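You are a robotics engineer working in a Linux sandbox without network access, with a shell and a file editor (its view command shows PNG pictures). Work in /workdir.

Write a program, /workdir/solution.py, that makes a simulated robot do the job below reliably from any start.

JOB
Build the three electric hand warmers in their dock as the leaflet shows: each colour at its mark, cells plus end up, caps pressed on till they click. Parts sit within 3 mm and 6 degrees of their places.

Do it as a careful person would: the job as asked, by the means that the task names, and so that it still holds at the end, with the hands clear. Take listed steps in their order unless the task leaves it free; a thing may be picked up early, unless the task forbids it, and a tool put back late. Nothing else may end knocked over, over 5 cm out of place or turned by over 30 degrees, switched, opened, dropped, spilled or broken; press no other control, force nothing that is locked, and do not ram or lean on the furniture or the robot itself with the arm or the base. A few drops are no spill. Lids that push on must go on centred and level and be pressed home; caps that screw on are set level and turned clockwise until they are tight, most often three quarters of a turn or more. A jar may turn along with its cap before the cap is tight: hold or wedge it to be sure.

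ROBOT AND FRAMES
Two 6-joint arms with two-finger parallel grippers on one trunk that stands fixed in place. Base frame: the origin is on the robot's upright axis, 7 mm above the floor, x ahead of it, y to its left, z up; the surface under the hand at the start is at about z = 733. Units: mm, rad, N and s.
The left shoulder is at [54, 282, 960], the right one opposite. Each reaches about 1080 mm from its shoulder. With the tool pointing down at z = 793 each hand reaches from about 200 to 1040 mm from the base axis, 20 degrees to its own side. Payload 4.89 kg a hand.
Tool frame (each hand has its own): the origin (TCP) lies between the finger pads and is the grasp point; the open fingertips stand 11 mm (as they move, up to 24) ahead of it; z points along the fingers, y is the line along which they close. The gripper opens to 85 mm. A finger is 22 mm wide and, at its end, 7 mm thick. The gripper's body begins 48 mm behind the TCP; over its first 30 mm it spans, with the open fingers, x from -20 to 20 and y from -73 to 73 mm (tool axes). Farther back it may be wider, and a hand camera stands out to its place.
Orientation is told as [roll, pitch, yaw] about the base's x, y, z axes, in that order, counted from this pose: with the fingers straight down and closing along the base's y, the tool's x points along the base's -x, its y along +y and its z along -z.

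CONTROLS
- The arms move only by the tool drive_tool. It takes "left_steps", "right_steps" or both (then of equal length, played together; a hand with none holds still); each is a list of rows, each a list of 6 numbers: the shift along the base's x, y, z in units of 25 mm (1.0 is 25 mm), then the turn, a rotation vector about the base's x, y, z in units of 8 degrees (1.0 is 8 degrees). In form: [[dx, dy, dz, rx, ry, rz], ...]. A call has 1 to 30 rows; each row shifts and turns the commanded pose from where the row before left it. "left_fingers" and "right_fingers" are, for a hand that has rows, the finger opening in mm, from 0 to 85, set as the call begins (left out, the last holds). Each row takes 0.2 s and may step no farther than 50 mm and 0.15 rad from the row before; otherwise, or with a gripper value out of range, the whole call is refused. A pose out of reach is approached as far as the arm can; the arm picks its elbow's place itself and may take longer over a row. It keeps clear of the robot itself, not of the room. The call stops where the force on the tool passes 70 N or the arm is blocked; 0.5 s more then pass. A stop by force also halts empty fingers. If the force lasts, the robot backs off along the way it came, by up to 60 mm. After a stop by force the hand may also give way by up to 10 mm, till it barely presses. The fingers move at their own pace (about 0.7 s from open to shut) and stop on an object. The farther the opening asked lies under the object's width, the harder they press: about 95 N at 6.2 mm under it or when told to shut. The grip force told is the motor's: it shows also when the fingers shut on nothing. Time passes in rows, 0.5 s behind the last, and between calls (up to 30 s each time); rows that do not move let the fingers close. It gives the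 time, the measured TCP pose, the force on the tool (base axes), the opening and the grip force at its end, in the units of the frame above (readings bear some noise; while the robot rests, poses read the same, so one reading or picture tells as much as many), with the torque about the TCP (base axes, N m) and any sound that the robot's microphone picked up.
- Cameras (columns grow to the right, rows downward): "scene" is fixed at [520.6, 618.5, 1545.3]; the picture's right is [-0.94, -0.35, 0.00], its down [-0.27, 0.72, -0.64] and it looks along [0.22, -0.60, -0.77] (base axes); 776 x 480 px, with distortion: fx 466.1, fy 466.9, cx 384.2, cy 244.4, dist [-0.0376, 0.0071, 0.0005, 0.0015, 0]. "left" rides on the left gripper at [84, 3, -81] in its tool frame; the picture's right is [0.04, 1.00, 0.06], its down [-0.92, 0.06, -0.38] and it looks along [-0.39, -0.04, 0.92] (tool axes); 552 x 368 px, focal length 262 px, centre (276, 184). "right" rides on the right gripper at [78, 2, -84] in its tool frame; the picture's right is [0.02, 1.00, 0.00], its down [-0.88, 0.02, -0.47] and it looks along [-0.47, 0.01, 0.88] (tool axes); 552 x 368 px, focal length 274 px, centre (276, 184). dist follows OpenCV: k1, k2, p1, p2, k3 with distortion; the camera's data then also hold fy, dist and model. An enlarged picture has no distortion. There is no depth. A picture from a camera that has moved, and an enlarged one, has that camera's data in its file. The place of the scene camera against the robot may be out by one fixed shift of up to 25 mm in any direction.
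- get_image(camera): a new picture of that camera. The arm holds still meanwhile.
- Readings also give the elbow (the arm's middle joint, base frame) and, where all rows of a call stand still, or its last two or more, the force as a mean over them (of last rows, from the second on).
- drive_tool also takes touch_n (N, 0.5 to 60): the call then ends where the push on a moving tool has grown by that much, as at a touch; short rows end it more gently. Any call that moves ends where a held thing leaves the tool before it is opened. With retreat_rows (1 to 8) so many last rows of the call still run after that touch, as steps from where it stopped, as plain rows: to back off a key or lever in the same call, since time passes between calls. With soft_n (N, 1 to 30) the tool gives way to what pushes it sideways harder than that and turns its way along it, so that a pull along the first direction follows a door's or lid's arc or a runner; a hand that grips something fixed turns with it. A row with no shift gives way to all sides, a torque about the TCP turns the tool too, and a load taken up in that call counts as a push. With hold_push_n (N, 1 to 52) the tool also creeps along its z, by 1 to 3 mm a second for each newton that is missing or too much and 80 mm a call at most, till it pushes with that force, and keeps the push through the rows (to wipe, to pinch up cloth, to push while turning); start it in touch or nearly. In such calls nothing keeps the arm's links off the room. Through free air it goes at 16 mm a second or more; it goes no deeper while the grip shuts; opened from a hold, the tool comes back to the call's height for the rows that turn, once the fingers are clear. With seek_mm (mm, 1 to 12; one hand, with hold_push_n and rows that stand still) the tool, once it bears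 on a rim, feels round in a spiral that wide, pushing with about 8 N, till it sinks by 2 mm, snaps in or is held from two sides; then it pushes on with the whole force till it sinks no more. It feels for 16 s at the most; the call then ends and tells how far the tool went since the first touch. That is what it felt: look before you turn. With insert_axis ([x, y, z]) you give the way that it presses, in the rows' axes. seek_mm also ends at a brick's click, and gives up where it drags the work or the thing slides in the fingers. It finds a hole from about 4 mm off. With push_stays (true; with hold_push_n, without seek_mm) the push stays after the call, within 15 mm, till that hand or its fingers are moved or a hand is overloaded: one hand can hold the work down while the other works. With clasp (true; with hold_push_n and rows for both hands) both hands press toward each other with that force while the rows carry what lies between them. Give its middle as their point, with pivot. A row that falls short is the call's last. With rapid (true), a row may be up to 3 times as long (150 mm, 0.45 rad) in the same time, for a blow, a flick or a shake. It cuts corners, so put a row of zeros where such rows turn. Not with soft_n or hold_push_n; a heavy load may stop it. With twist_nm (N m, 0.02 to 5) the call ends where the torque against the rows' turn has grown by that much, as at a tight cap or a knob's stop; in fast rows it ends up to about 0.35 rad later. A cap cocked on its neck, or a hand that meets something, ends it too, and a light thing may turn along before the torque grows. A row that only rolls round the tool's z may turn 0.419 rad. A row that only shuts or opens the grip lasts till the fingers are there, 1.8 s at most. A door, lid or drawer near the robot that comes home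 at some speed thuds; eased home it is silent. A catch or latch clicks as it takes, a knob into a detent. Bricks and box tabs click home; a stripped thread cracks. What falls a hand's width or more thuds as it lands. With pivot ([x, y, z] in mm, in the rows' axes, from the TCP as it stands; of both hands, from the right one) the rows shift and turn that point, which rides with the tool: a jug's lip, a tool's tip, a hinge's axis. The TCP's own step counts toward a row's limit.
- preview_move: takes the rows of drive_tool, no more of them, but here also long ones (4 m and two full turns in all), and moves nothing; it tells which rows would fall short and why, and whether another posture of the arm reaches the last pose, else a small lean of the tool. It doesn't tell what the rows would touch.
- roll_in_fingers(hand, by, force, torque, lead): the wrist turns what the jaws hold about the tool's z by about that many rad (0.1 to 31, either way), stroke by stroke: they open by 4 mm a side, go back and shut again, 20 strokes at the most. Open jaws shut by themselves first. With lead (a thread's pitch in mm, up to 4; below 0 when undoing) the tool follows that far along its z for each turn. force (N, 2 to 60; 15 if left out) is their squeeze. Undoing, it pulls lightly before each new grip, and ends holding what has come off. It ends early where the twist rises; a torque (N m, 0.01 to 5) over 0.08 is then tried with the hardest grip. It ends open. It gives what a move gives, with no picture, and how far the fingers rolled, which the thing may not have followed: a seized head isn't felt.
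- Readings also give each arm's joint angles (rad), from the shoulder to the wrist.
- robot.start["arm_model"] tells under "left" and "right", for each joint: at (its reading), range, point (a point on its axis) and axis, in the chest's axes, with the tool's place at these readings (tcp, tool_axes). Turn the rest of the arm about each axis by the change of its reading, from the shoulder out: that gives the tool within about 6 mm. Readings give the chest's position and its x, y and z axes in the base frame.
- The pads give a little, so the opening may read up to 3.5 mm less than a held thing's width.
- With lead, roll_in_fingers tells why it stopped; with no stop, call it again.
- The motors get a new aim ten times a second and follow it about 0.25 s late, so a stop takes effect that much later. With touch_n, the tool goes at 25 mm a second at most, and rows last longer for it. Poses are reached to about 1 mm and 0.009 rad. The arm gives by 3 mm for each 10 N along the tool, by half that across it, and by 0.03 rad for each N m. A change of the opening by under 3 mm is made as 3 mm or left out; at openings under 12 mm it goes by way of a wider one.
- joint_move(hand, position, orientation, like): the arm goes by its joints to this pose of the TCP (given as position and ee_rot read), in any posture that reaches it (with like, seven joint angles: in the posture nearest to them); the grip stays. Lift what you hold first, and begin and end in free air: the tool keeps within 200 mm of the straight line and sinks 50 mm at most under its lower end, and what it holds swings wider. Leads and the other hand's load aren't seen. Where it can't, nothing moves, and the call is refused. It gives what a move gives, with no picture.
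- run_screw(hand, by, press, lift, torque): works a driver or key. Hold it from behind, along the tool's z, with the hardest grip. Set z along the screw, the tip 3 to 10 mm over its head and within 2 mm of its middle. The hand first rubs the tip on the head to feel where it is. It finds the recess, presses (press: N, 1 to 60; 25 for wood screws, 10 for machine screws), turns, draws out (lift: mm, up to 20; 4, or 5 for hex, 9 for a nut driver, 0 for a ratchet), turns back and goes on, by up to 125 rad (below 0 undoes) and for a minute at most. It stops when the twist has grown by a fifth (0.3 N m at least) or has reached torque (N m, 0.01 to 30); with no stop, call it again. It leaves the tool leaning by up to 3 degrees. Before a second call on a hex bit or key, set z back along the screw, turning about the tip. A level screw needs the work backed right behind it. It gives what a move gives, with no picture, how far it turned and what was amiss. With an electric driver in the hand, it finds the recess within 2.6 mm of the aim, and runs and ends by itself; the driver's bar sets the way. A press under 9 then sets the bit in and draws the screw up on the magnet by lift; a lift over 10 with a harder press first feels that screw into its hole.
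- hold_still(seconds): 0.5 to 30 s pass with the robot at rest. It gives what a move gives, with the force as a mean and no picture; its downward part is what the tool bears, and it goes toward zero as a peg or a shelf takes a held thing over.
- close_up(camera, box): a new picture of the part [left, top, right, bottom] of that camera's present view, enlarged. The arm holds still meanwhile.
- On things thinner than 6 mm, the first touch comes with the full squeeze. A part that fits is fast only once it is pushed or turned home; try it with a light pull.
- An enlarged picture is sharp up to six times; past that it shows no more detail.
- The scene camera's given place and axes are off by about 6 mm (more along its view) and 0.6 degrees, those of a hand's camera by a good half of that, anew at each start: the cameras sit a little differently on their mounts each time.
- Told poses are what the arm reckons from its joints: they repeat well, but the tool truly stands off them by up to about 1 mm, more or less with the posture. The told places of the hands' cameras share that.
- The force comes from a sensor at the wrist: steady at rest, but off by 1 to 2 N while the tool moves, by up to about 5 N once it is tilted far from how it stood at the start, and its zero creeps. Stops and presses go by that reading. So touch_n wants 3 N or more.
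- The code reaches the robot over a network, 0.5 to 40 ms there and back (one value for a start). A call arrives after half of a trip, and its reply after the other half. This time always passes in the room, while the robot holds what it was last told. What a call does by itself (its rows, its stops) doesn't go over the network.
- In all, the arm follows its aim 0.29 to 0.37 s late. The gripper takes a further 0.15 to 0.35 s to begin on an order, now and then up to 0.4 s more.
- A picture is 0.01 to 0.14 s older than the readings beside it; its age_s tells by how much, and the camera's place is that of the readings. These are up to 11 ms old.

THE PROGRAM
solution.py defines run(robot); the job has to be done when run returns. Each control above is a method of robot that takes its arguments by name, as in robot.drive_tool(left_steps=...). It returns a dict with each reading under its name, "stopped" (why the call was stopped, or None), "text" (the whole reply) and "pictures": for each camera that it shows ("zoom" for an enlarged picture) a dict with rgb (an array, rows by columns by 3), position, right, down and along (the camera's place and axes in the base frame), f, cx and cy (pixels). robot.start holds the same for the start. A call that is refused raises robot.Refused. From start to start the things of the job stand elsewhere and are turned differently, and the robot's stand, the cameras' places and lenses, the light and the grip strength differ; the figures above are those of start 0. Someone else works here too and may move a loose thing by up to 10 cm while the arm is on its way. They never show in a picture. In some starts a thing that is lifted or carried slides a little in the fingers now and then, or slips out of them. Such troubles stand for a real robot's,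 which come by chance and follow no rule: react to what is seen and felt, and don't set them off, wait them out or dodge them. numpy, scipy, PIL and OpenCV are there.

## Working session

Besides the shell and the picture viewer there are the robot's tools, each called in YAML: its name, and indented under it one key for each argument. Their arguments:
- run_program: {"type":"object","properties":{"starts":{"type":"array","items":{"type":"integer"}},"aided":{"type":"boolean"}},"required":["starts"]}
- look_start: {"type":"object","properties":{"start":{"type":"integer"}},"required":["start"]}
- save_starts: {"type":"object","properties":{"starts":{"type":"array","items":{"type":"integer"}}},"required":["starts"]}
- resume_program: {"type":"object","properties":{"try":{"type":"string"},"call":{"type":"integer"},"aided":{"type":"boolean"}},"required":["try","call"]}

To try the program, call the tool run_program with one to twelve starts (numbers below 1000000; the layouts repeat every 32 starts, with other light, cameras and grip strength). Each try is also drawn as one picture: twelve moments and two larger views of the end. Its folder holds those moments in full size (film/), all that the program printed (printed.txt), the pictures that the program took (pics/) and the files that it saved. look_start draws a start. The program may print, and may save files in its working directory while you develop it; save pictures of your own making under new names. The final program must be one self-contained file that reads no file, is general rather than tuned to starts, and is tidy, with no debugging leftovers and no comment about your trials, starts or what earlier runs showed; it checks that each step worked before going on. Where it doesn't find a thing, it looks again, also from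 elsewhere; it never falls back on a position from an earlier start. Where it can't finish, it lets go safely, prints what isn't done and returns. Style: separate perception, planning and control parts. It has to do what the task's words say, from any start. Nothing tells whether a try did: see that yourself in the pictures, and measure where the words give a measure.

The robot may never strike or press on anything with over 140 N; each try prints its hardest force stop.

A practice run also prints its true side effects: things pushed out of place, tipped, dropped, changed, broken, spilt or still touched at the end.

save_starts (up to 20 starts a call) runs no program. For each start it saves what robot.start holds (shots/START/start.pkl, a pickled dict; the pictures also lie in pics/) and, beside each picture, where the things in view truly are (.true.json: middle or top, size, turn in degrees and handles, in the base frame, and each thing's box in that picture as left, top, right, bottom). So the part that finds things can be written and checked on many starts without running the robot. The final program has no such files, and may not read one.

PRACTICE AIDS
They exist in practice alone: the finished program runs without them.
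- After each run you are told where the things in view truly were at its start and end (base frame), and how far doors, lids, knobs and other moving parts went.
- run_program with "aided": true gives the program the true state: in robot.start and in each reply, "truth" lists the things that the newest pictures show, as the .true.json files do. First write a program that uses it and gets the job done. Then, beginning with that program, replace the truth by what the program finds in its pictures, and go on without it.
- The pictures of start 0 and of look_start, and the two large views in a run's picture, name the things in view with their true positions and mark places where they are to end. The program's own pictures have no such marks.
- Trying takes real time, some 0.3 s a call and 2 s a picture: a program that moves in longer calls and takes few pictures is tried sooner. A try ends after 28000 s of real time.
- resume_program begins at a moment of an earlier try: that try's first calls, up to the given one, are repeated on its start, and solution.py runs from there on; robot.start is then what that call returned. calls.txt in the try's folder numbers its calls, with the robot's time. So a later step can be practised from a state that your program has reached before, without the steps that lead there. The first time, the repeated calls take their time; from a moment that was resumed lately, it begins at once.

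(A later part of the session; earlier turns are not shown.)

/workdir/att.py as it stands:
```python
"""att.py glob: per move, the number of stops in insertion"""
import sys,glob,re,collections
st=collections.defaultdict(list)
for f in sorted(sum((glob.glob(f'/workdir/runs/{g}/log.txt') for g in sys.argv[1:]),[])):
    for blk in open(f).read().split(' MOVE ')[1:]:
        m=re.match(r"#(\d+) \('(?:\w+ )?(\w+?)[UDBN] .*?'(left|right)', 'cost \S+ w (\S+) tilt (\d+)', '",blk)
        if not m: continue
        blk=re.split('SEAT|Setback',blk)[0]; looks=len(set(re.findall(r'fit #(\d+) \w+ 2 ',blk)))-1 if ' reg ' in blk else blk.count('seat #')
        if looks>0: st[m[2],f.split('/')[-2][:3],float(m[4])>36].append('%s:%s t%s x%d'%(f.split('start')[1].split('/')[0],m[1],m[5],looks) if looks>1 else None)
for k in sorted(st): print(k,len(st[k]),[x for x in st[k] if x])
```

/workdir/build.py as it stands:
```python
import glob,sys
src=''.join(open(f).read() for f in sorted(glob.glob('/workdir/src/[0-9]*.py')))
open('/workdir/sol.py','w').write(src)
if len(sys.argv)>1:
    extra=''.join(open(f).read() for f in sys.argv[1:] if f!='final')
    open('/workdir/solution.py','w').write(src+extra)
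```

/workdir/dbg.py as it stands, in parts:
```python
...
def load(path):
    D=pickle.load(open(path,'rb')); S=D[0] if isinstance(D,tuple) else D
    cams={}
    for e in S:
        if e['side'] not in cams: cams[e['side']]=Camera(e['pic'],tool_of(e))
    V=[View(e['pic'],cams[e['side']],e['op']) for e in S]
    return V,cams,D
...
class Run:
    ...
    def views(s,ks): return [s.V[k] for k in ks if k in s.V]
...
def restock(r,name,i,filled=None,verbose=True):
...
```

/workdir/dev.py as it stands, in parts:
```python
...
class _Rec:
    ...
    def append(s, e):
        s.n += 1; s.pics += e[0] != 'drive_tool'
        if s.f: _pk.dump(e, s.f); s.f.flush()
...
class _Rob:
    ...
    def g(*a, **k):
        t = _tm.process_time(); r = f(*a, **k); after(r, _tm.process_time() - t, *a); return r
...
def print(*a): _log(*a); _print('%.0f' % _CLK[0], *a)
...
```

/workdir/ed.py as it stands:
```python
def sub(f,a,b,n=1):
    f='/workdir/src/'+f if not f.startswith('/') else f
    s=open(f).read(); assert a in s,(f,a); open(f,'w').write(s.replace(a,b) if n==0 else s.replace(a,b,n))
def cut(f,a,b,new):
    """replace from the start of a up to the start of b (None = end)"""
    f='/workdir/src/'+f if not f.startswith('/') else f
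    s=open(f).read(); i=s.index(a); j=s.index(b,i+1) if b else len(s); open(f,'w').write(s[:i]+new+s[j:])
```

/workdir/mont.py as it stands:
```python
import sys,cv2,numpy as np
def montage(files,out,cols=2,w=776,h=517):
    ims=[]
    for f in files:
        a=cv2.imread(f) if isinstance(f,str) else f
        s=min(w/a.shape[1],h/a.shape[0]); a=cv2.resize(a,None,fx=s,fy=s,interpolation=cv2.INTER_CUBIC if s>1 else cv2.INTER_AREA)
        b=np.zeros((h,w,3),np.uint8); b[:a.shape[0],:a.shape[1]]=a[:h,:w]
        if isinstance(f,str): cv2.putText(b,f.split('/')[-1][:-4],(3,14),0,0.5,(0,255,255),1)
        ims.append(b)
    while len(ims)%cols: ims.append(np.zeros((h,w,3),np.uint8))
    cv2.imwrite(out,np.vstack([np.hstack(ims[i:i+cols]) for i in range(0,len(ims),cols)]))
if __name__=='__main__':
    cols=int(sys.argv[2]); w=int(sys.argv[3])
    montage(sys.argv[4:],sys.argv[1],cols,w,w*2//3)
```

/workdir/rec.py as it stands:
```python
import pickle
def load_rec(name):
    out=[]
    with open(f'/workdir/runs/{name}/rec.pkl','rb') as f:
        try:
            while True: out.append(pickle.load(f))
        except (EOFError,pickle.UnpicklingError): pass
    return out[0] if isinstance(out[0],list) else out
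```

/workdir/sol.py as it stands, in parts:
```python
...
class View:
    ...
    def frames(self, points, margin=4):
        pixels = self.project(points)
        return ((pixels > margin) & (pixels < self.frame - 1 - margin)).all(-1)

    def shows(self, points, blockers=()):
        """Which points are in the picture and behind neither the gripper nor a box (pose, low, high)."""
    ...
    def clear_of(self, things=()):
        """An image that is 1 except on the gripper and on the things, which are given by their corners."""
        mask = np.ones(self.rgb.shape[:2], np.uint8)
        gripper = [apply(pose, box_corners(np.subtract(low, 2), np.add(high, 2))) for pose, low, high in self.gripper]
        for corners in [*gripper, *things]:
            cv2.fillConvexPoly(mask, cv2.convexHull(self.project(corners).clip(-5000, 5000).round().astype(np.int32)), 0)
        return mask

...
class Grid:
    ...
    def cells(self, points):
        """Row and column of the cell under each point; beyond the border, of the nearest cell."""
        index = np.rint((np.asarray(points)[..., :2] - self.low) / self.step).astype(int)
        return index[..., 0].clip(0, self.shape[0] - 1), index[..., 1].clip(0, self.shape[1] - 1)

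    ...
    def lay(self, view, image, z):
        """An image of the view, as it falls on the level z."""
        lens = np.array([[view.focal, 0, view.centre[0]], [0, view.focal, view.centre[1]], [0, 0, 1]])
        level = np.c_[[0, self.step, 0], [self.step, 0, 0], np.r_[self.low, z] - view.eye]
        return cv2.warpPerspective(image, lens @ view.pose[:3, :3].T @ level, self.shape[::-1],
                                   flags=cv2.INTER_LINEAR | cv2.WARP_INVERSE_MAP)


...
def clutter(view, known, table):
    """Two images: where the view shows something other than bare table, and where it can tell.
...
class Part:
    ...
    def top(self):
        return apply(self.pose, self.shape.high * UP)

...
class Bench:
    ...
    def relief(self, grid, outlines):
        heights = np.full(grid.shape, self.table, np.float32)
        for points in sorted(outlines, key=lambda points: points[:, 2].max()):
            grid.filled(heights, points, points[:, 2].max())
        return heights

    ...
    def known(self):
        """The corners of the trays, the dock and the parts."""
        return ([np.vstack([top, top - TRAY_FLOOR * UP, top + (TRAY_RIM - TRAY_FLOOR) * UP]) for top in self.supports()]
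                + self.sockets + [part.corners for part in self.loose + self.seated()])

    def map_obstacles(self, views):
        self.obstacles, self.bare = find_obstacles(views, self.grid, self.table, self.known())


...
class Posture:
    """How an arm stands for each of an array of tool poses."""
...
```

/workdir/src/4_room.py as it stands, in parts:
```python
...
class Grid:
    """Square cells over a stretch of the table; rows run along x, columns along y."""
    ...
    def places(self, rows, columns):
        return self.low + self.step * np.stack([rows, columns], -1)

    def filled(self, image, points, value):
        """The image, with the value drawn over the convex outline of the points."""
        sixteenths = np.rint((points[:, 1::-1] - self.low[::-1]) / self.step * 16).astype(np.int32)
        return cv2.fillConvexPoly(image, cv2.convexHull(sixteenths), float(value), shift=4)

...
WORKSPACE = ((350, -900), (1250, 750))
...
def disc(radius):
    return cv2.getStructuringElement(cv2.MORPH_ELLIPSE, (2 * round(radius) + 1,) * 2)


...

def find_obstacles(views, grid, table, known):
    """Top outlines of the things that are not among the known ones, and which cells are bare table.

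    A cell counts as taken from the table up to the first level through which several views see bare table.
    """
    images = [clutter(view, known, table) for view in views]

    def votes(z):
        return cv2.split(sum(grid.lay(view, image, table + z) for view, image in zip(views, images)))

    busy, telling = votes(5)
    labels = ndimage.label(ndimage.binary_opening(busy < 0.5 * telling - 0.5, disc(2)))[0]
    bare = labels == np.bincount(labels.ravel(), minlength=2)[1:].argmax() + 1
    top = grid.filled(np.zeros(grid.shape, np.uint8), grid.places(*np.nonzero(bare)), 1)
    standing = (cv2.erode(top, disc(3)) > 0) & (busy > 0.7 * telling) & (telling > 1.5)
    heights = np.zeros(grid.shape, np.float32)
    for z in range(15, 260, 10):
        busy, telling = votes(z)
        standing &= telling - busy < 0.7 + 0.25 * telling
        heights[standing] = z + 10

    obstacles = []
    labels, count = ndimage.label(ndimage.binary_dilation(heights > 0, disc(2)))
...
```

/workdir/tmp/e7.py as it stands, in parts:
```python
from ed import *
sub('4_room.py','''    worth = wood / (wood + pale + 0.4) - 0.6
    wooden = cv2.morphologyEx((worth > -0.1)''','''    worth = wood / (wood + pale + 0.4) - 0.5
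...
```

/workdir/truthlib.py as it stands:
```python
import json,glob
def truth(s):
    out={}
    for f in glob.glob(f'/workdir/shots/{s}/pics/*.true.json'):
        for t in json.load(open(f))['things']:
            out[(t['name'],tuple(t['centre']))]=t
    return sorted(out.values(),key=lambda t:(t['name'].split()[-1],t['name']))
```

run_program:
  starts: [37,17,18,19,8,10]

```text
start 37: the program ran to its end; ended at 689 s after 500 calls; force stops 0; side effects: none; picture: runs/018_start37/film.png
truly, at the start (base frame, mm): pink heater core middle [734.0, 346.0, 779.0], turned 28.0 degrees; pink metal shell middle [916.0, 207.0, 769.0], turned -8.0 degrees; rechargeable cell middle [938.0, -258.0, 780.0], turned 106.0 degrees; rechargeable cell middle [958.0, -281.0, 780.0], turned 13.0 degrees; contact bridge middle [781.0, -308.0, 756.0], turned 119.0 degrees; teal heater core middle [812.0, 191.0, 779.0], turned 103.0 degrees; teal metal shell middle [846.0, 340.0, 769.0], turned -130.0 degrees; rechargeable cell middle [1005.0, -361.0, 774.0], turned -125.0 degrees; rechargeable cell middle [817.0, -205.0, 780.0], turned 168.0 degrees; contact bridge middle [827.0, -401.0, 756.0], turned 166.0 degrees; purple heater core middle [911.0, 361.0, 779.0], turned 161.0 degrees; purple metal shell middle [846.0, 273.0, 769.0], turned -114.0 degrees; rechargeable cell middle [912.0, -282.0, 780.0], turned -149.0 degrees; rechargeable cell middle [906.0, -379.0, 780.0], turned -41.0 degrees; contact bridge middle [735.0, -384.0, 750.0], turned -116.0 degrees; pink warmer cap middle [727.0, 189.0, 765.0], turned 11.0 degrees
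truly, at the end (base frame, mm): pink heater core middle [855.0, 75.0, 787.0], turned -95.0 degrees; pink metal shell middle [855.0, 75.0, 791.0], turned -95.0 degrees; teal heater core middle [847.0, -5.0, 787.0], turned 85.0 degrees; teal metal shell middle [847.0, -5.0, 791.0], turned 85.0 degrees; purple heater core middle [840.0, -85.0, 787.0], turned 85.0 degrees; purple metal shell middle [841.0, -85.0, 791.0], turned 85.0 degrees; pink warmer cap middle [855.0, 75.0, 828.0], turned -95.0 degrees; teal warmer cap middle [847.0, -5.0, 828.0], turned 85.0 degrees; purple warmer cap middle [840.0, -85.0, 828.0], turned -95.0 degrees
568 Setback: the purple cap is no longer where it was.
689 All three warmers are built.
calls 501 pics 203

start 17: the program ran to its end; ended at 612 s after 418 calls; force stops 0; side effects: none; picture: runs/018_start17/film.png
truly, at the start (base frame, mm): pink heater core middle [921.0, 175.0, 771.0], turned 23.0 degrees; pink metal shell middle [826.0, 334.0, 761.0], turned 173.0 degrees; rechargeable cell middle [940.0, -236.0, 772.0], turned 168.0 degrees; rechargeable cell middle [924.0, -351.0, 772.0], turned 156.0 degrees; contact bridge middle [686.0, -349.0, 740.0], turned -80.0 degrees; teal heater core middle [910.0, 249.0, 771.0], turned 98.0 degrees; teal metal shell middle [787.0, 159.0, 761.0], turned -11.0 degrees; rechargeable cell middle [913.0, -450.0, 772.0], turned -5.0 degrees; rechargeable cell middle [802.0, -293.0, 772.0], turned 95.0 degrees; contact bridge middle [638.0, -443.0, 740.0], turned -77.0 degrees; purple heater core middle [912.0, 337.0, 771.0], turned -46.0 degrees; purple metal shell middle [842.0, 231.0, 761.0], turned -136.0 degrees; rechargeable cell middle [853.0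, -351.0, 772.0], turned 150.0 degrees; rechargeable cell middle [819.0, -385.0, 772.0], turned 41.0 degrees; contact bridge middle [645.0, -297.0, 740.0], turned 85.0 degrees; pink warmer cap middle [621.0, 339.0, 750.0], turned 166.0 degrees
truly, at the end (base frame, mm): pink heater core middle [794.0, 8.0, 780.0], turned -42.0 degrees; pink metal shell middle [793.0, 8.0, 784.0], turned 138.0 degrees; teal heater core middle [858.0, -50.0, 780.0], turned 138.0 degrees; teal metal shell middle [859.0, -50.0, 784.0], turned -43.0 degrees; rechargeable cell middle [851.0, -42.0, 795.0], turned 119.0 degrees; purple heater core middle [922.0, -108.0, 780.0], turned -43.0 degrees; purple metal shell middle [922.0, -108.0, 784.0], turned -43.0 degrees; rechargeable cell middle [914.0, -101.0, 795.0], turned 65.0 degrees; pink warmer cap middle [794.0, 8.0, 824.0], turned 138.0 degrees; teal warmer cap middle [858.0, -50.0, 824.0], turned 137.0 degrees; purple warmer cap middle [922.0, -108.0, 825.0], turned -43.0 degrees; mug middle [468.0, -519.0, 781.0], turned -10.0 degrees
612 All three warmers are built.
calls 419 pics 171

start 18: the program ran to its end; ended at 641 s after 460 calls; force stops 0; side effects: none; picture: runs/018_start18/film.png
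truly, at the start (base frame, mm): pink heater core middle [879.0, 73.0, 783.0], turned 73.0 degrees; pink metal shell middle [959.0, 139.0, 774.0], turned 92.0 degrees; rechargeable cell middle [941.0, -400.0, 778.0], turned 57.0 degrees; rechargeable cell middle [876.0, -435.0, 784.0], turned -53.0 degrees; contact bridge middle [718.0, -463.0, 759.0], turned -114.0 degrees; teal heater core middle [960.0, 35.0, 783.0], turned -42.0 degrees; teal metal shell middle [886.0, 224.0, 774.0], turned 148.0 degrees; rechargeable cell middle [923.0, -604.0, 778.0], turned -26.0 degrees; rechargeable cell middle [834.0, -399.0, 784.0], turned -98.0 degrees; contact bridge middle [642.0, -435.0, 754.0], turned -81.0 degrees; purple heater core middle [966.0, 227.0, 783.0], turned -42.0 degrees; purple metal shell middle [872.0, 170.0, 774.0], turned 150.0 degrees; rechargeable cell middle [796.0, -486.0, 784.0], turned -36.0 degrees; rechargeable cell middle [853.0, -494.0, 784.0], turned -145.0 degrees; contact bridge middle [632.0, -543.0, 754.0], turned -92.0 degrees; pink warmer cap middle [612.0, 167.0, 763.0], turned 42.0 degrees
truly, at the end (base frame, mm): pink heater core middle [910.0, -92.0, 791.0], turned 50.0 degrees; pink metal shell middle [910.0, -92.0, 795.0], turned -130.0 degrees; contact bridge middle [910.0, -92.0, 836.0], turned 50.0 degrees; teal heater core middle [857.0, -155.0, 791.0], turned -130.0 degrees; teal metal shell middle [858.0, -154.0, 795.0], turned -130.0 degrees; rechargeable cell middle [917.0, -84.0, 805.0], turned 38.0 degrees; purple heater core middle [805.0, -217.0, 791.0], turned 50.0 degrees; purple metal shell middle [804.0, -218.0, 795.0], turned -130.0 degrees; pink warmer cap middle [910.0, -92.0, 833.0], turned 50.0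 degrees; teal warmer cap middle [857.0, -155.0, 833.0], turned -130.0 degrees; purple warmer cap middle [805.0, -217.0, 833.0], turned -130.0 degrees; mug middle [477.0, -580.0, 794.0], turned 57.0 degrees; pen pot middle [643.0, 357.0, 796.0], turned -41.0 degrees
641 All three warmers are built.
calls 461 pics 179

start 19: the program ran to its end; ended at 631 s after 428 calls; force stops 0; side effects: none; picture: runs/018_start19/film.png
truly, at the start (base frame, mm): pink heater core middle [915.0, 367.0, 770.0], turned -167.0 degrees; pink metal shell middle [960.0, 256.0, 760.0], turned -117.0 degrees; rechargeable cell middle [897.0, -232.0, 770.0], turned -148.0 degrees; rechargeable cell middle [850.0, -297.0, 770.0], turned -74.0 degrees; contact bridge middle [650.0, -187.0, 739.0], turned 97.0 degrees; teal heater core middle [848.0, 223.0, 770.0], turned 89.0 degrees; teal metal shell middle [986.0, 325.0, 760.0], turned 69.0 degrees; rechargeable cell middle [881.0, -463.0, 764.0], turned -128.0 degrees; rechargeable cell middle [803.0, -228.0, 770.0], turned -13.0 degrees; contact bridge middle [727.0, -265.0, 745.0], turned -178.0 degrees; purple heater core middle [873.0, 302.0, 770.0], turned -160.0 degrees; purple metal shell middle [914.0, 202.0, 760.0], turned 64.0 degrees; rechargeable cell middle [803.0, -273.0, 770.0], turned 54.0 degrees; rechargeable cell middle [768.0, -371.0, 770.0], turned 30.0 degrees; contact bridge middle [708.0, -348.0, 745.0], turned -114.0 degrees; pink warmer cap middle [832.0, 377.0, 755.0], turned 28.0 degrees
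truly, at the end (base frame, mm): pink heater core middle [869.0, 65.0, 778.0], turned 82.0 degrees; pink metal shell middle [869.0, 65.0, 782.0], turned 82.0 degrees; teal heater core middle [857.0, -19.0, 778.0], turned 82.0 degrees; teal metal shell middle [858.0, -18.0, 782.0], turned 82.0 degrees; purple heater core middle [845.0, -103.0, 778.0], turned -98.0 degrees; purple metal shell middle [845.0, -103.0, 782.0], turned 82.0 degrees; pink warmer cap middle [869.0, 65.0, 821.0], turned -98.0 degrees; teal warmer cap middle [857.0, -19.0, 821.0], turned -98.0 degrees; purple warmer cap middle [845.0, -103.0, 821.0], turned -98.0 degrees
631 All three warmers are built.
calls 429 pics 168

start 8: the program ran to its end; ended at 1072 s after 820 calls; force stops 0; side effects: none; picture: runs/018_start8/film.png
truly, at the start (base frame, mm): pink heater core middle [849.0, 402.0, 778.0], turned -14.0 degrees; pink metal shell middle [835.0, 244.0, 770.0], turned 52.0 degrees; rechargeable cell middle [885.0, -212.0, 778.0], turned 35.0 degrees; rechargeable cell middle [884.0, -315.0, 778.0], turned -62.0 degrees; contact bridge middle [780.0, -334.0, 753.0], turned -62.0 degrees; teal heater core middle [910.0, 284.0, 778.0], turned -90.0 degrees; teal metal shell middle [754.0, 430.0, 768.0], turned 177.0 degrees; rechargeable cell middle [1004.0, -377.0, 772.0], turned -33.0 degrees; rechargeable cell middle [823.0, -170.0, 778.0], turned -35.0 degrees; contact bridge middle [658.0, -389.0, 747.0], turned -158.0 degrees; purple heater core middle [738.0, 345.0, 778.0], turned -160.0 degrees; purple metal shell middle [808.0, 295.0, 768.0], turned 154.0 degrees; rechargeable cell middle [826.0, -270.0, 778.0], turned 157.0 degrees; rechargeable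 cell middle [831.0, -311.0, 778.0], turned 102.0 degrees; contact bridge middle [666.0, -184.0, 747.0], turned -72.0 degrees; pink warmer cap middle [569.0, 375.0, 757.0], turned 92.0 degrees
truly, at the end (base frame, mm): pink heater core middle [782.0, 90.0, 785.0], turned -47.0 degrees; pink metal shell middle [782.0, 90.0, 789.0], turned 133.0 degrees; contact bridge middle [839.0, 29.0, 831.0], turned -46.0 degrees; teal heater core middle [839.0, 29.0, 785.0], turned -46.0 degrees; teal metal shell middle [839.0, 29.0, 789.0], turned 134.0 degrees; contact bridge middle [897.0, -32.0, 831.0], turned -46.0 degrees; purple heater core middle [897.0, -31.0, 785.0], turned 134.0 degrees; purple metal shell middle [897.0, -32.0, 789.0], turned 134.0 degrees; rechargeable cell middle [890.0, -23.0, 800.0], turned 127.0 degrees; contact bridge middle [782.0, 90.0, 831.0], turned -46.0 degrees; pink warmer cap middle [782.0, 90.0, 828.0], turned -46.0 degrees; teal warmer cap middle [839.0, 29.0, 828.0], turned -46.0 degrees; purple warmer cap middle [897.0, -31.0, 828.0], turned -46.0 degrees; lid middle [525.0, -522.0, 950.0], turned -114.0 degrees; water bottle middle [525.0, -522.0, 847.0], turned -114.0 degrees; glue stick middle [762.0, -512.0, 789.0], turned 132.0 degrees
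264 Setback: the cell slipped out of the fingers.
518 Setback: the fingers did not get the bridge.
665 Setback: the fingers met something on their way to the bridge.
756 Setback: the fingers met something on their way to the bridge.
854 Setback: the bridge slipped out of the fingers.
1072 All three warmers are built.
calls 821 pics 391

start 10: the program ran to its end; ended at 704 s after 476 calls; force stops 0; side effects: none; picture: runs/018_start10/film.png
truly, at the start (base frame, mm): pink heater core middle [903.0, -15.0, 771.0], turned -27.0 degrees; pink metal shell middle [757.0, -10.0, 761.0], turned 173.0 degrees; rechargeable cell middle [823.0, -487.0, 772.0], turned 28.0 degrees; rechargeable cell middle [763.0, -600.0, 772.0], turned 124.0 degrees; contact bridge middle [656.0, -576.0, 746.0], turned -110.0 degrees; teal heater core middle [895.0, -83.0, 771.0], turned -37.0 degrees; teal metal shell middle [881.0, 131.0, 763.0], turned 120.0 degrees; rechargeable cell middle [772.0, -673.0, 772.0], turned 18.0 degrees; rechargeable cell middle [720.0, -464.0, 772.0], turned 94.0 degrees; contact bridge middle [580.0, -410.0, 740.0], turned 133.0 degrees; purple heater core middle [820.0, 6.0, 771.0], turned 108.0 degrees; purple metal shell middle [853.0, 59.0, 761.0], turned 130.0 degrees; rechargeable cell middle [719.0, -519.0, 772.0], turned -126.0 degrees; rechargeable cell middle [704.0, -638.0, 772.0], turned -132.0 degrees; contact bridge middle [555.0, -597.0, 740.0], turned 104.0 degrees; pink warmer cap middle [604.0, 111.0, 750.0], turned 156.0 degrees
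truly, at the end (base frame, mm): pink heater core middle [820.0, -168.0, 779.0], turned -104.0 degrees; pink metal shell middle [820.0, -168.0, 783.0], turned -104.0 degrees; teal heater core middle [798.0, -252.0, 779.0], turned 76.0 degrees; teal metal shell middle [798.0, -252.0, 783.0], turned -104.0 degrees; purple heater core middle [777.0, -337.0, 779.0], turned 76.0 degrees; purple metal shell middle [777.0, -337.0, 783.0], turned -104.0 degrees; pink warmer cap middle [820.0, -168.0, 824.0], turned -104.0 degrees; teal warmer cap middle [798.0, -252.0, 824.0], turned 76.0 degrees; purple warmer cap middle [777.0, -337.0, 824.0], turned -104.0 degrees; pen pot middle [628.0, -284.0, 781.0], turned 100.0 degrees; cell tray middle [732.0, -553.0, 743.0], turned -98.0 degrees
704 All three warmers are built.
calls 477 pics 176
```

```bash
cd /workdir && ./py att.py '018*' | grep -v "\[\]"; ./lg 018_start8 480 1000 210 | grep -v " reg \|candidates" | awk '!($2=="fit" && $3==p) {print} {p=$3}' | head -44
```

```text
 483.2 fit #382 cell 1 m0.97 d [-0.2 0.1 0.3] [-0.1 0.2 -1.5]
 492.0 fit #388 cell 2 m0.89 d [-0. 1.8 -1.1] [0.1 0.6 0. ]
 502.6 fit #395 cell 2 m0.86 d [-0. 0.2 0.2] [-0.4 0.3 0.1]
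 502.6 SEAT [0.1 0.5 0.2]
 502.6 MOVE #395 ('bridgeU m0.95 [ 665.2 -183.8 747.6] y107 t0', 'left', 'cost 2.8 w 23.3 tilt 0', 'bridge of the pink warmer') cpu 0.3
 512.1 fit #398 bridge 1 m0.98 d [ 0.1 0.2 -0.5] [ 0.1 0. -0.1]
 517.5 Setback: the fingers did not get the bridge.
 603.5 stock #480 6 of 6 111111111111000000 
 603.5 MOVE #480 ('bridgeU m0.94 [ 588.1 -209.9 747.5] y109 t0', 'left', 'cost 2.8 w 23.3 tilt 0', 'bridge of the pink warmer') cpu 0.3
 613.6 fit #483 bridge 1 m0.97 d [ 0.5 0.4 -0.5] [ 0.1 -0. -0.2]
 624.1 fit #489 bridge 2 m0.89 d [ 0.1 -0.7 -0.4] [-0.2 -0.3 -0. ]
 632.0 fit #496 bridge 2 m0.92 d [0.3 0. 0.3] [-0.2 0.2 0.3]
 632.0 SEAT [0.4 0. 0.3]
 632.0 MOVE #496 ('bridgeU m0.94 [ 779.3 -333.8 753.1] y117 t1', 'right', 'cost 3.7 w 44.4 tilt 8', 'bridge of the teal warmer') cpu 0.2
 639.1 fit #499 bridge 1 m0.98 d [ 0.2 -0.1 0.3] [ 0. -0.1 0. ]
 649.7 fit #505 bridge 2 m0.91 d [-0.3 1.3 -1.2] [ 0.2 -0.2 0.1]
 657.2 fit #512 bridge 2 m0.91 d [-0.2 -0.3 0.4] [-0.4 0.3 0.1]
 657.2 SEAT [-0.1 -0.2 0.4]
 657.2 MOVE #512 ('bridgeU m0.95 [ 657.9 -388.7 747.3] y22 t0', 'right', 'cost 4.7 w 44.4 tilt 8', 'bridge of the purple warmer') cpu 0.1
 661.8 fit #514 bridge 1 m0.99 d [ 0.2 -0. 0.2] [ 0.2 0. -0.1]
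 664.7 #516 r [ 660.4 -385.2 770.3] F [-0.3 -0.2 0.6] op 51.6 0.0 ['the right forearm leant on something, up to 35 N', 'hardest press of base, trunk or arm so far: 35 N']
 664.7 Setback: the fingers met something on their way to the bridge.
 666.3 #517 r [ 657.6 -386.3 835.2] F [ 0. -0.6 -1.7] op 51.6 0.0 ['the right forearm leant on something, up to 33 N', 'hardest press of base, trunk or arm so far: 35 N']
 671.0 #518 r [ 469.7 -479.3 1080.6] F [-1.6 -0.2 0.4] op 85.2 0.1 ['hardest press of base, trunk or arm so far: 35 N']
 673.6 #521 r [ 616.9 -393.2 1019.9] F [-0.3 -0.4 0.2] op 85.2 0.0 ['hardest press of base, trunk or arm so far: 35 N']
 675.5 #523 r [ 608.2 -223.7 1019.5] F [ 0.3 -0.5 0.1] op 85.2 0.0 ['hardest press of base, trunk or arm so far: 35 N']
 677.4 #525 r [ 599.1 -53.3 1020. ] F [-0.1 -0.8 -0.1] op 85.2 0.1 ['hardest press of base, trunk or arm so far: 35 N']
 679.0 #527 r [ 739. -47. 1020.1] F [ 0.2 -0.4 -0.6] op 85.2 0.2 ['hardest press of base, trunk or arm so far: 35 N']
 680.9 #529 r [ 747.7 -216.9 1019.8] F [-0.2 0.2 -0.2] op 85.2 0.1 ['hardest press of base, trunk or arm so far: 35 N']
 682.8 #531 r [ 757.8 -386.9 1019.9] F [-0.3 -0.1 -0.4] op 85.2 0.0 ['hardest press of base, trunk or arm so far: 35 N']
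 684.5 #533 r [ 896.7 -379.1 1019.7] F [ 0.3 -0.5 0.1] op 85.2 0.1 ['hardest press of base, trunk or arm so far: 35 N']
 686.3 #535 r [ 887.8 -209.4 1019.9] F [-0.3 -0.7 0.2] op 85.2 0.0 ['hardest press of base, trunk or arm so far: 35 N']
 688.3 #537 r [ 835.5 -52.6 1020.6] F [-0.1 0. 0.1] op 85.2 0.0 ['hardest press of base, trunk or arm so far: 35 N']
 693.2 #539 r [ 861.6 -113.1 1020. ] F [ 0.6 -0.8 0. ] op 85.2 0.0 ['hardest press of base, trunk or arm so far: 35 N']
 695.0 #541 r [ 890. -248.9 1020.2] F [ 0.1 0.2 -0.2] op 85.2 0.0 ['hardest press of base, trunk or arm so far: 35 N']
 696.5 #543 r [ 865.9 -360.1 1020.3] F [-0.6 -0.1 0.2] op 85.2 0.0 ['hardest press of base, trunk or arm so far: 35 N']
 699.6 #545 r [ 470.1 -478.5 1080.4] F [-1.1 -0.7 0.5] op 85.2 0.0 ['hardest press of base, trunk or arm so far: 35 N']
 702.5 #546 l [ 574.1 444.7 1019.3] F [ 0.1 0.4 -0.1] op 85.2 0.0 ['hardest press of base, trunk or arm so far: 35 N']
 704.3 #548 l [ 582.3 274.6 1019.3] F [ 0.2 0.9 -0.3] op 85.2 0.0 ['hardest press of base, trunk or arm so far: 35 N']
 706.2 #550 l [ 591.8 105.1 1019. ] F [ 0.4 0.8 -0.2] op 85.2 0.2 ['hardest press of base, trunk or arm so far: 35 N']
 707.9 #552 l [ 731.8 112.2 1019.8] F [0.3 0.3 0. ] op 85.2 0.0 ['hardest press of base, trunk or arm so far: 35 N']
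 709.8 #554 l [ 722.9 281.9 1019.9] F [ 0.9 -0.4 -0.1] op 85.2 0.0 ['hardest press of base, trunk or arm so far: 35 N']
 711.6 #556 l [ 713.7 452.4 1019.8] F [ 0.5 0.1 -0.3] op 85.2 0.0 ['hardest press of base, trunk or arm so far: 35 N']
 713.3 #558 l [ 853.2 459.3 1019.4] F [ 0. 0.1 -0.3] op 85.2 0.1 ['hardest press of base, trunk or arm so far: 35 N']
```

```bash
cd /workdir && grep -c "leant" runs/01*/log.txt | grep -v ":0"; grep "leant" runs/018_start8/log.txt | cut -c1-150; grep "obst" runs/018_start8/log.txt | cut -c1-250; cat > tmp/t33.py <<'E'
from dbg import *
name='018_start8'; r=Run(name); R=r.R
M=R[0][2]['arm_model']['right']; print({k:v for k,v in M.items()} if len(str(M))<1500 else str(M)[:1500])
print(Posture('right',r.tool[516][None]).spine[0].round(), R[516][2]['right_elbow'], R[516][2]['right_joint angles'])
ks=[s for s in r.surveys if s[-1]<=480][-1]; P=np.array([[525.,-522,z] for z in (745,850,950)])
ims=[r.V[k].rgb[...,::-1] for k in ks if r.V[k].frames(P).any()]; print([(k,r.V[k].shows(P)) for k in ks if r.V[k].frames(P).any()])
ims.append(R[1][2]['pictures']['scene']['rgb'][...,::-1]); ims.append(R[0][2]['pictures']['right']['rgb'][...,::-1])
montage([np.ascontiguousarray(i) for i in ims],'tmp/m.png',4,390,260)
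E
./py tmp/t33.py
```

```text
runs/018_start8/log.txt:4
 664.7    #516 r [ 660.4 -385.2  770.3] F [-0.3 -0.2  0.6] op 51.6 0.0 ['the right forearm leant on something, up to 35 N', 'hardest press of base, tr
 666.3    #517 r [ 657.6 -386.3  835.2] F [ 0.  -0.6 -1.7] op 51.6 0.0 ['the right forearm leant on something, up to 33 N', 'hardest press of base, tr
 756.5    #592 r [ 662.1 -391.6  769.9] F [ 0.   0.  -0.6] op 51.3 0.1 ['the right forearm leant on something, up to 43 N', 'hardest press of base, tr
 758.1    #593 r [ 659.4 -390.8  835.6] F [ 0.1 -0.5 -0.4] op 51.3 0.1 ['the right forearm leant on something, up to 42 N', 'hardest press of base, tr
   obst [([762, -516], 155, 75)]
   obst [([762, -515], 155, 72)]
   obst [([764, -519], 155, 85)]
   obst [([763, -520], 155, 89)]
   obst [([764, -520], 155, 88)]
   obst [([762, -514], 155, 67)]
{'at': [-0.92014, -0.27192, 0.0, 2.19423, 1.92178, 1.57045, -0.92066], 'range': [[-2.96706, 2.96706], [-1.65806, 1.95477], [0.0, 0.0], [0.03491, 2.86234], [-1.15192, 4.76475], [-2.96706, 2.96706], [-3.05433, 3.05433]], 'point': [[60.0, -420.0, 0.0], [169.8, -336.4, 0.0], [169.8, -336.4, 0.0], [-3.6, -325.0, 409.4], [219.4, -617.8, 274.4], [320.4, -540.8, 274.4], [381.0, -620.3, 174.4]], 'axis': [[0.0, 0.0, 1.0], [0.7956, 0.6058, 0.0], [0.0, 0.0, 0.0], [0.7956, 0.6058, 0.0], [-0.7956, -0.6058, 0.0], [-0.6058, 0.7956, 0.0005], [0.0, 0.0006, -1.0]], 'slides': [False, False, False, False, False, False, False], 'tcp': [381.0, -620.3, 32.3], 'tool_axes': [[-1.0, -0.0007, 0.0], [-0.0007, 1.0, 0.0006], [0.0, 0.0006, -1.0]]}
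[[ 650. -360.  965.]
 [ 648. -354. 1010.]
 [ 598. -349. 1007.]
 [ 548. -343. 1003.]
 [ 541. -409. 1003.]
 [ 533. -476. 1003.]
 [ 493. -471. 1055.]
 [ 453. -466. 1107.]
 [ 414. -462. 1158.]
 [ 374. -457. 1210.]
 [ 334. -452. 1262.]
 [ 295. -448. 1313.]] [296.1, -441.0, 1313.0] [-0.119, 0.592, 0.0, 1.892, 2.552, 1.689, 1.068]
[(405, array([ True,  True,  True])), (406, array([False, False,  True])), (408, array([ True,  True,  True])), (410, array([ True, False, False])), (451, array([False, False, False]))]Traceback (most recent call last):
  File "/workdir/tmp/t33.py", line 7, in <module>
    ims.append(R[1][2]['pictures']['scene']['rgb'][...,::-1]); ims.append(R[0][2]['pictures']['right']['rgb'][...,::-1])
               ~~~~~~~~~~~~~~~~~~~^^^^^^^^^
KeyError: 'scene'
```

View /workdir/tmp/m.png

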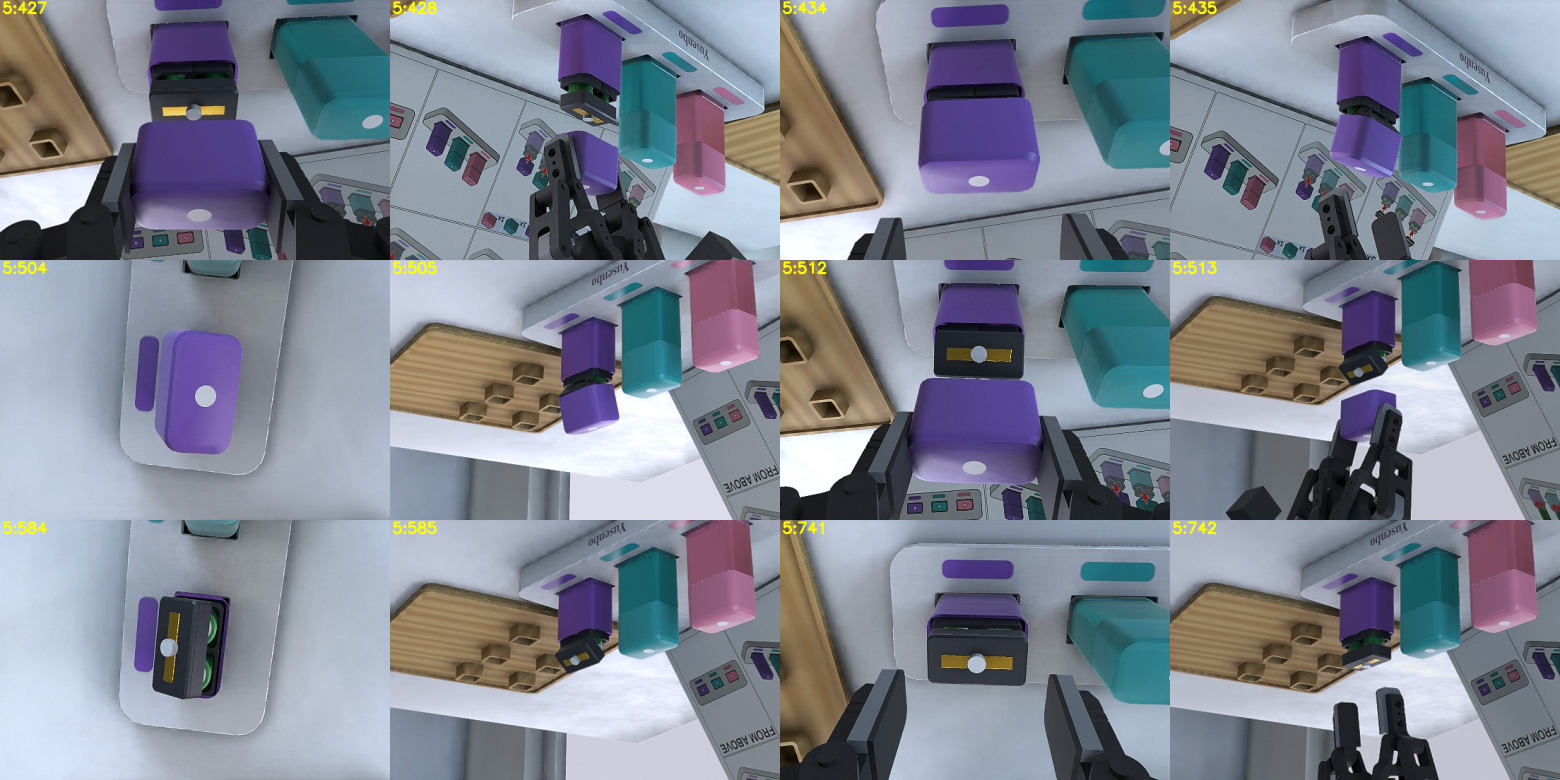

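```bash
cd /workdir && cat > tmp/t33.py <<'E'
from dbg import *
name='018_start8'; r=Run(name); R=r.R; b=r.bench
ks=[s for s in r.surveys if s[-1]<=480][-1]; P=np.array([[525.,-522,z] for z in (745,850,950)])
kk=[k for k in ks if r.V[k].shows(P).any()]
ims=[r.V[k].rgb[...,::-1] for k in kk]
def cl(v):
    c=clutter(v,b.known(),b.table); return np.dstack([c[...,1]*100,c[...,0]*255,c[...,0]*255]).astype(np.uint8)
ims+=[cl(r.V[k]) for k in kk]
ims.append(R[0][2]['pictures']['scene']['rgb'][...,::-1])
V=r.views(ks); busy,tel=cv2.split(sum(b.grid.lay(v,clutter(v,b.known(),b.table),b.table+5) for v in V))
print(busy[b.grid.cells(P[0])],tel[b.grid.cells(P[0])],b.top[b.grid.cells(P[0])])
for im in (busy/(tel+.01)*255,tel*30,b.top*100+b.bare*155): ims.append(np.dstack([im.clip(0,255).astype(np.uint8)[::-1,::-1]]*3))
montage([np.ascontiguousarray(i) for i in ims],'tmp/m.png',4,390,260)
E
./py tmp/t33.py; python3 - <<'E'
from truthlib import truth
import os
for s in sorted(map(int,os.listdir('/workdir/shots'))):
    print(s,[(t['name'],[int(x) for x in t['centre'][:2]],int(t['size'][2])) for t in truth(s) if not any(k in t['name'] for k in('core','shell','cell','bridge','warmer','lid','leaflet'))])
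E
```

```text
3.0 3.0 0
0 []
1 []
2 []
3 []
4 []
5 []
6 []
7 []
8 []
9 []
10 []
11 []
```

View /workdir/tmp/m.png

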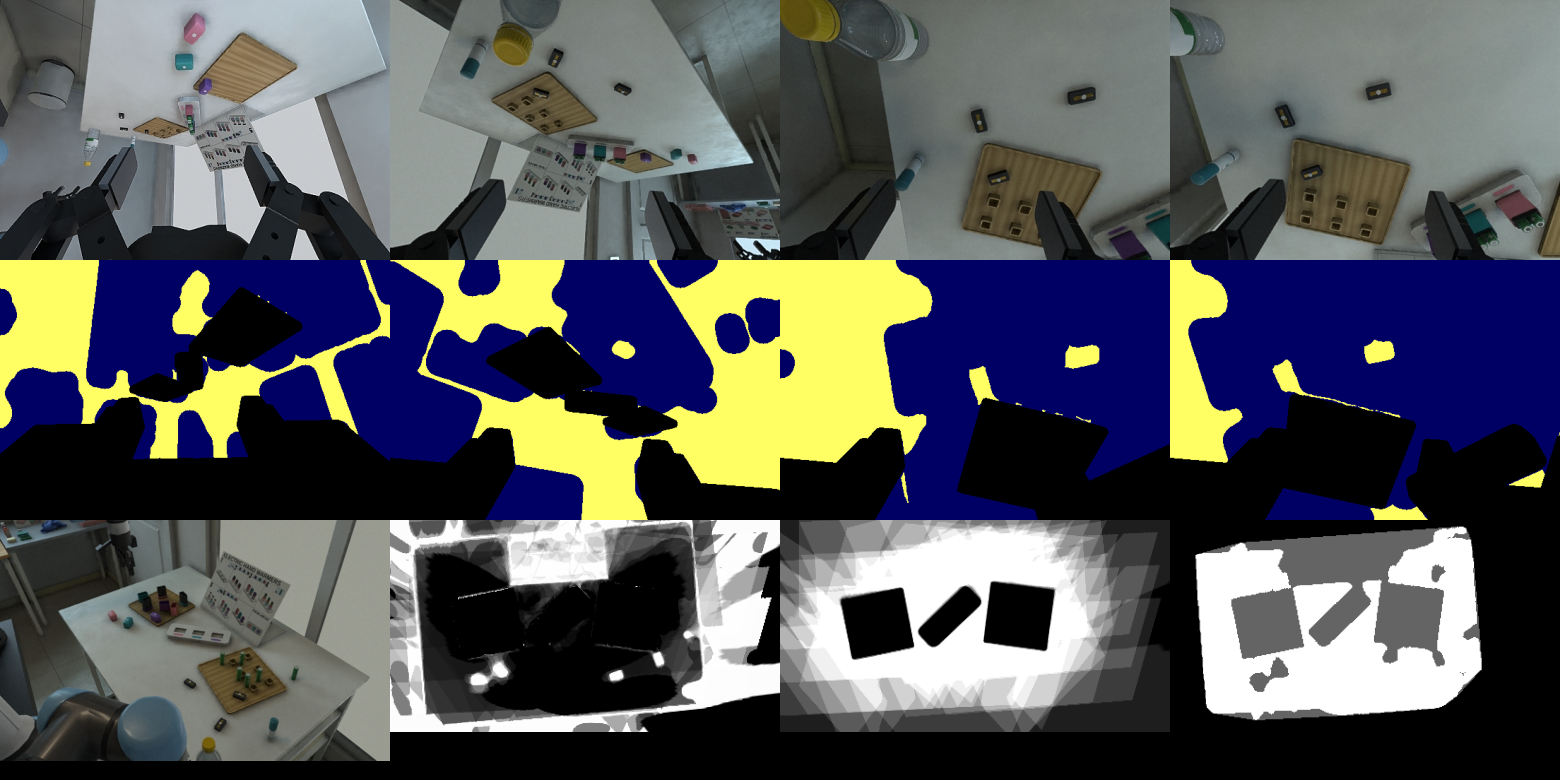

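```bash
cd /workdir && cat > tmp/t34.py <<'E'
"""cache first surveys"""
from dbg import *
for name in sys.argv[1:]:
    st=name.split('start')[1]
    r=Run(name); b=restock(r,name,0,verbose=False); ks=r.surveys[0]
    V=r.views(ks)
    for v in V: v.__dict__.pop('tones',None); v.__dict__.pop('paints',None)
    sc=[e[2]['pictures']['scene']['rgb'] for e in r.R[1:12] if e[0]=='get_image' and e[1]['camera']=='scene']
    pickle.dump((b,V,(sc or [r.R[0][2]['pictures']['scene']['rgb']])[0]),open(f'tmp/sv{st}.pkl','wb')); print(name,len(V),len(b.loose),flush=True); del r
E
(./py tmp/t34.py 011_start1 011_start2 011_start3 011_start4 011_start9 012_start6 012_start7 017_start5 017_start12 > tmp/o1.txt 2>&1 &); sleep 3; ./py tmp/t34.py 017_start13 017_start14 017_start15 017_start16 018_start17 018_start18 018_start19 018_start8 018_start10 2>&1 | tr '\n' ';'; sleep 20; cat tmp/o1.txt | tr '\n' ';'
```

```text
017_start13 26 18;017_start14 26 18;017_start15 26 18;017_start16 26 18;018_start17 26 18;018_start18 26 18;018_start19 26 18;018_start8 26 18;018_start10 26 18;011_start1 24 18;011_start2 24 18;011_start3 24 18;011_start4 24 18;011_start9 24 18;012_start6 26 18;012_start7 26 18;017_start5 26 18;017_start12 26 18;
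```

```bash
cd /workdir && python3 - <<'E'
from ed import *
sub('4_room.py','''def find_obstacles(views''','''def table_top(grid, bare):
    """The cells that the table covers, short of its very edge: a rectangle round its bare ones."""
    middle, size, angle = cv2.minAreaRect(grid.places(*np.nonzero(bare)).astype(np.float32))
    corners = cv2.boxPoints((middle, (size[0] - 24, size[1] - 24), angle))
    return grid.filled(np.zeros(grid.shape, np.uint8), corners, 1) > 0


def find_obstacles(views''')
sub('4_room.py','''    top = grid.filled(np.zeros(grid.shape, np.uint8), grid.places(*np.nonzero(bare)), 1)
    standing = (cv2.erode(top, disc(3)) > 0) & (busy''','''    standing = table_top(grid, bare) & (busy''')
E
cat > tmp/t35.py <<'E'
from dbg import *
ims=[]
for st in sys.argv[1:]:
    b,V,sc=pickle.load(open(f'tmp/sv{st}.pkl','rb')); b.grid=Grid(*WORKSPACE,4); b.map_obstacles(V); g=b.grid
    L=np.array([g.lay(v,np.dstack([v.rgb*v.camera.gains/np.median(v.rgb)*140,v.clear_of()]).astype(np.float32),b.table+3) for v in V])
    L[L[...,3]<.99]=np.nan
    import warnings; warnings.simplefilter('ignore')
    im=np.ascontiguousarray(np.nan_to_num(np.nanmedian(L,0))[...,2::-1].clip(0,255).astype(np.uint8))
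    cv2.drawContours(im,cv2.findContours(table_top(g,b.bare).astype(np.uint8),0,1)[0],-1,(0,255,0),1)
    cv2.drawContours(im,cv2.findContours((b.relief(g,b.obstacles)>b.table+1).astype(np.uint8),0,1)[0],-1,(0,0,255),1)
    im=np.ascontiguousarray(im[::-1,::-1])
    for o in b.obstacles:
        if len(o)<900: c=g.cells(o.mean(0)); cv2.putText(im,'%d'%(o[0,2]-b.table),(int(g.shape[1]-c[1]-12),int(g.shape[0]-c[0]-12)),0,.4,(0,255,255),1)
    cv2.putText(im,st,(3,15),0,.6,(255,255,0),2); ims.append(im)
montage(ims,'tmp/m.png',3,520,283)
E
./py tmp/t35.py 1 2 3 4 5 6 7 8 9 10 12 13 14 15 16 17 18 19
```

```text
(no output)
```

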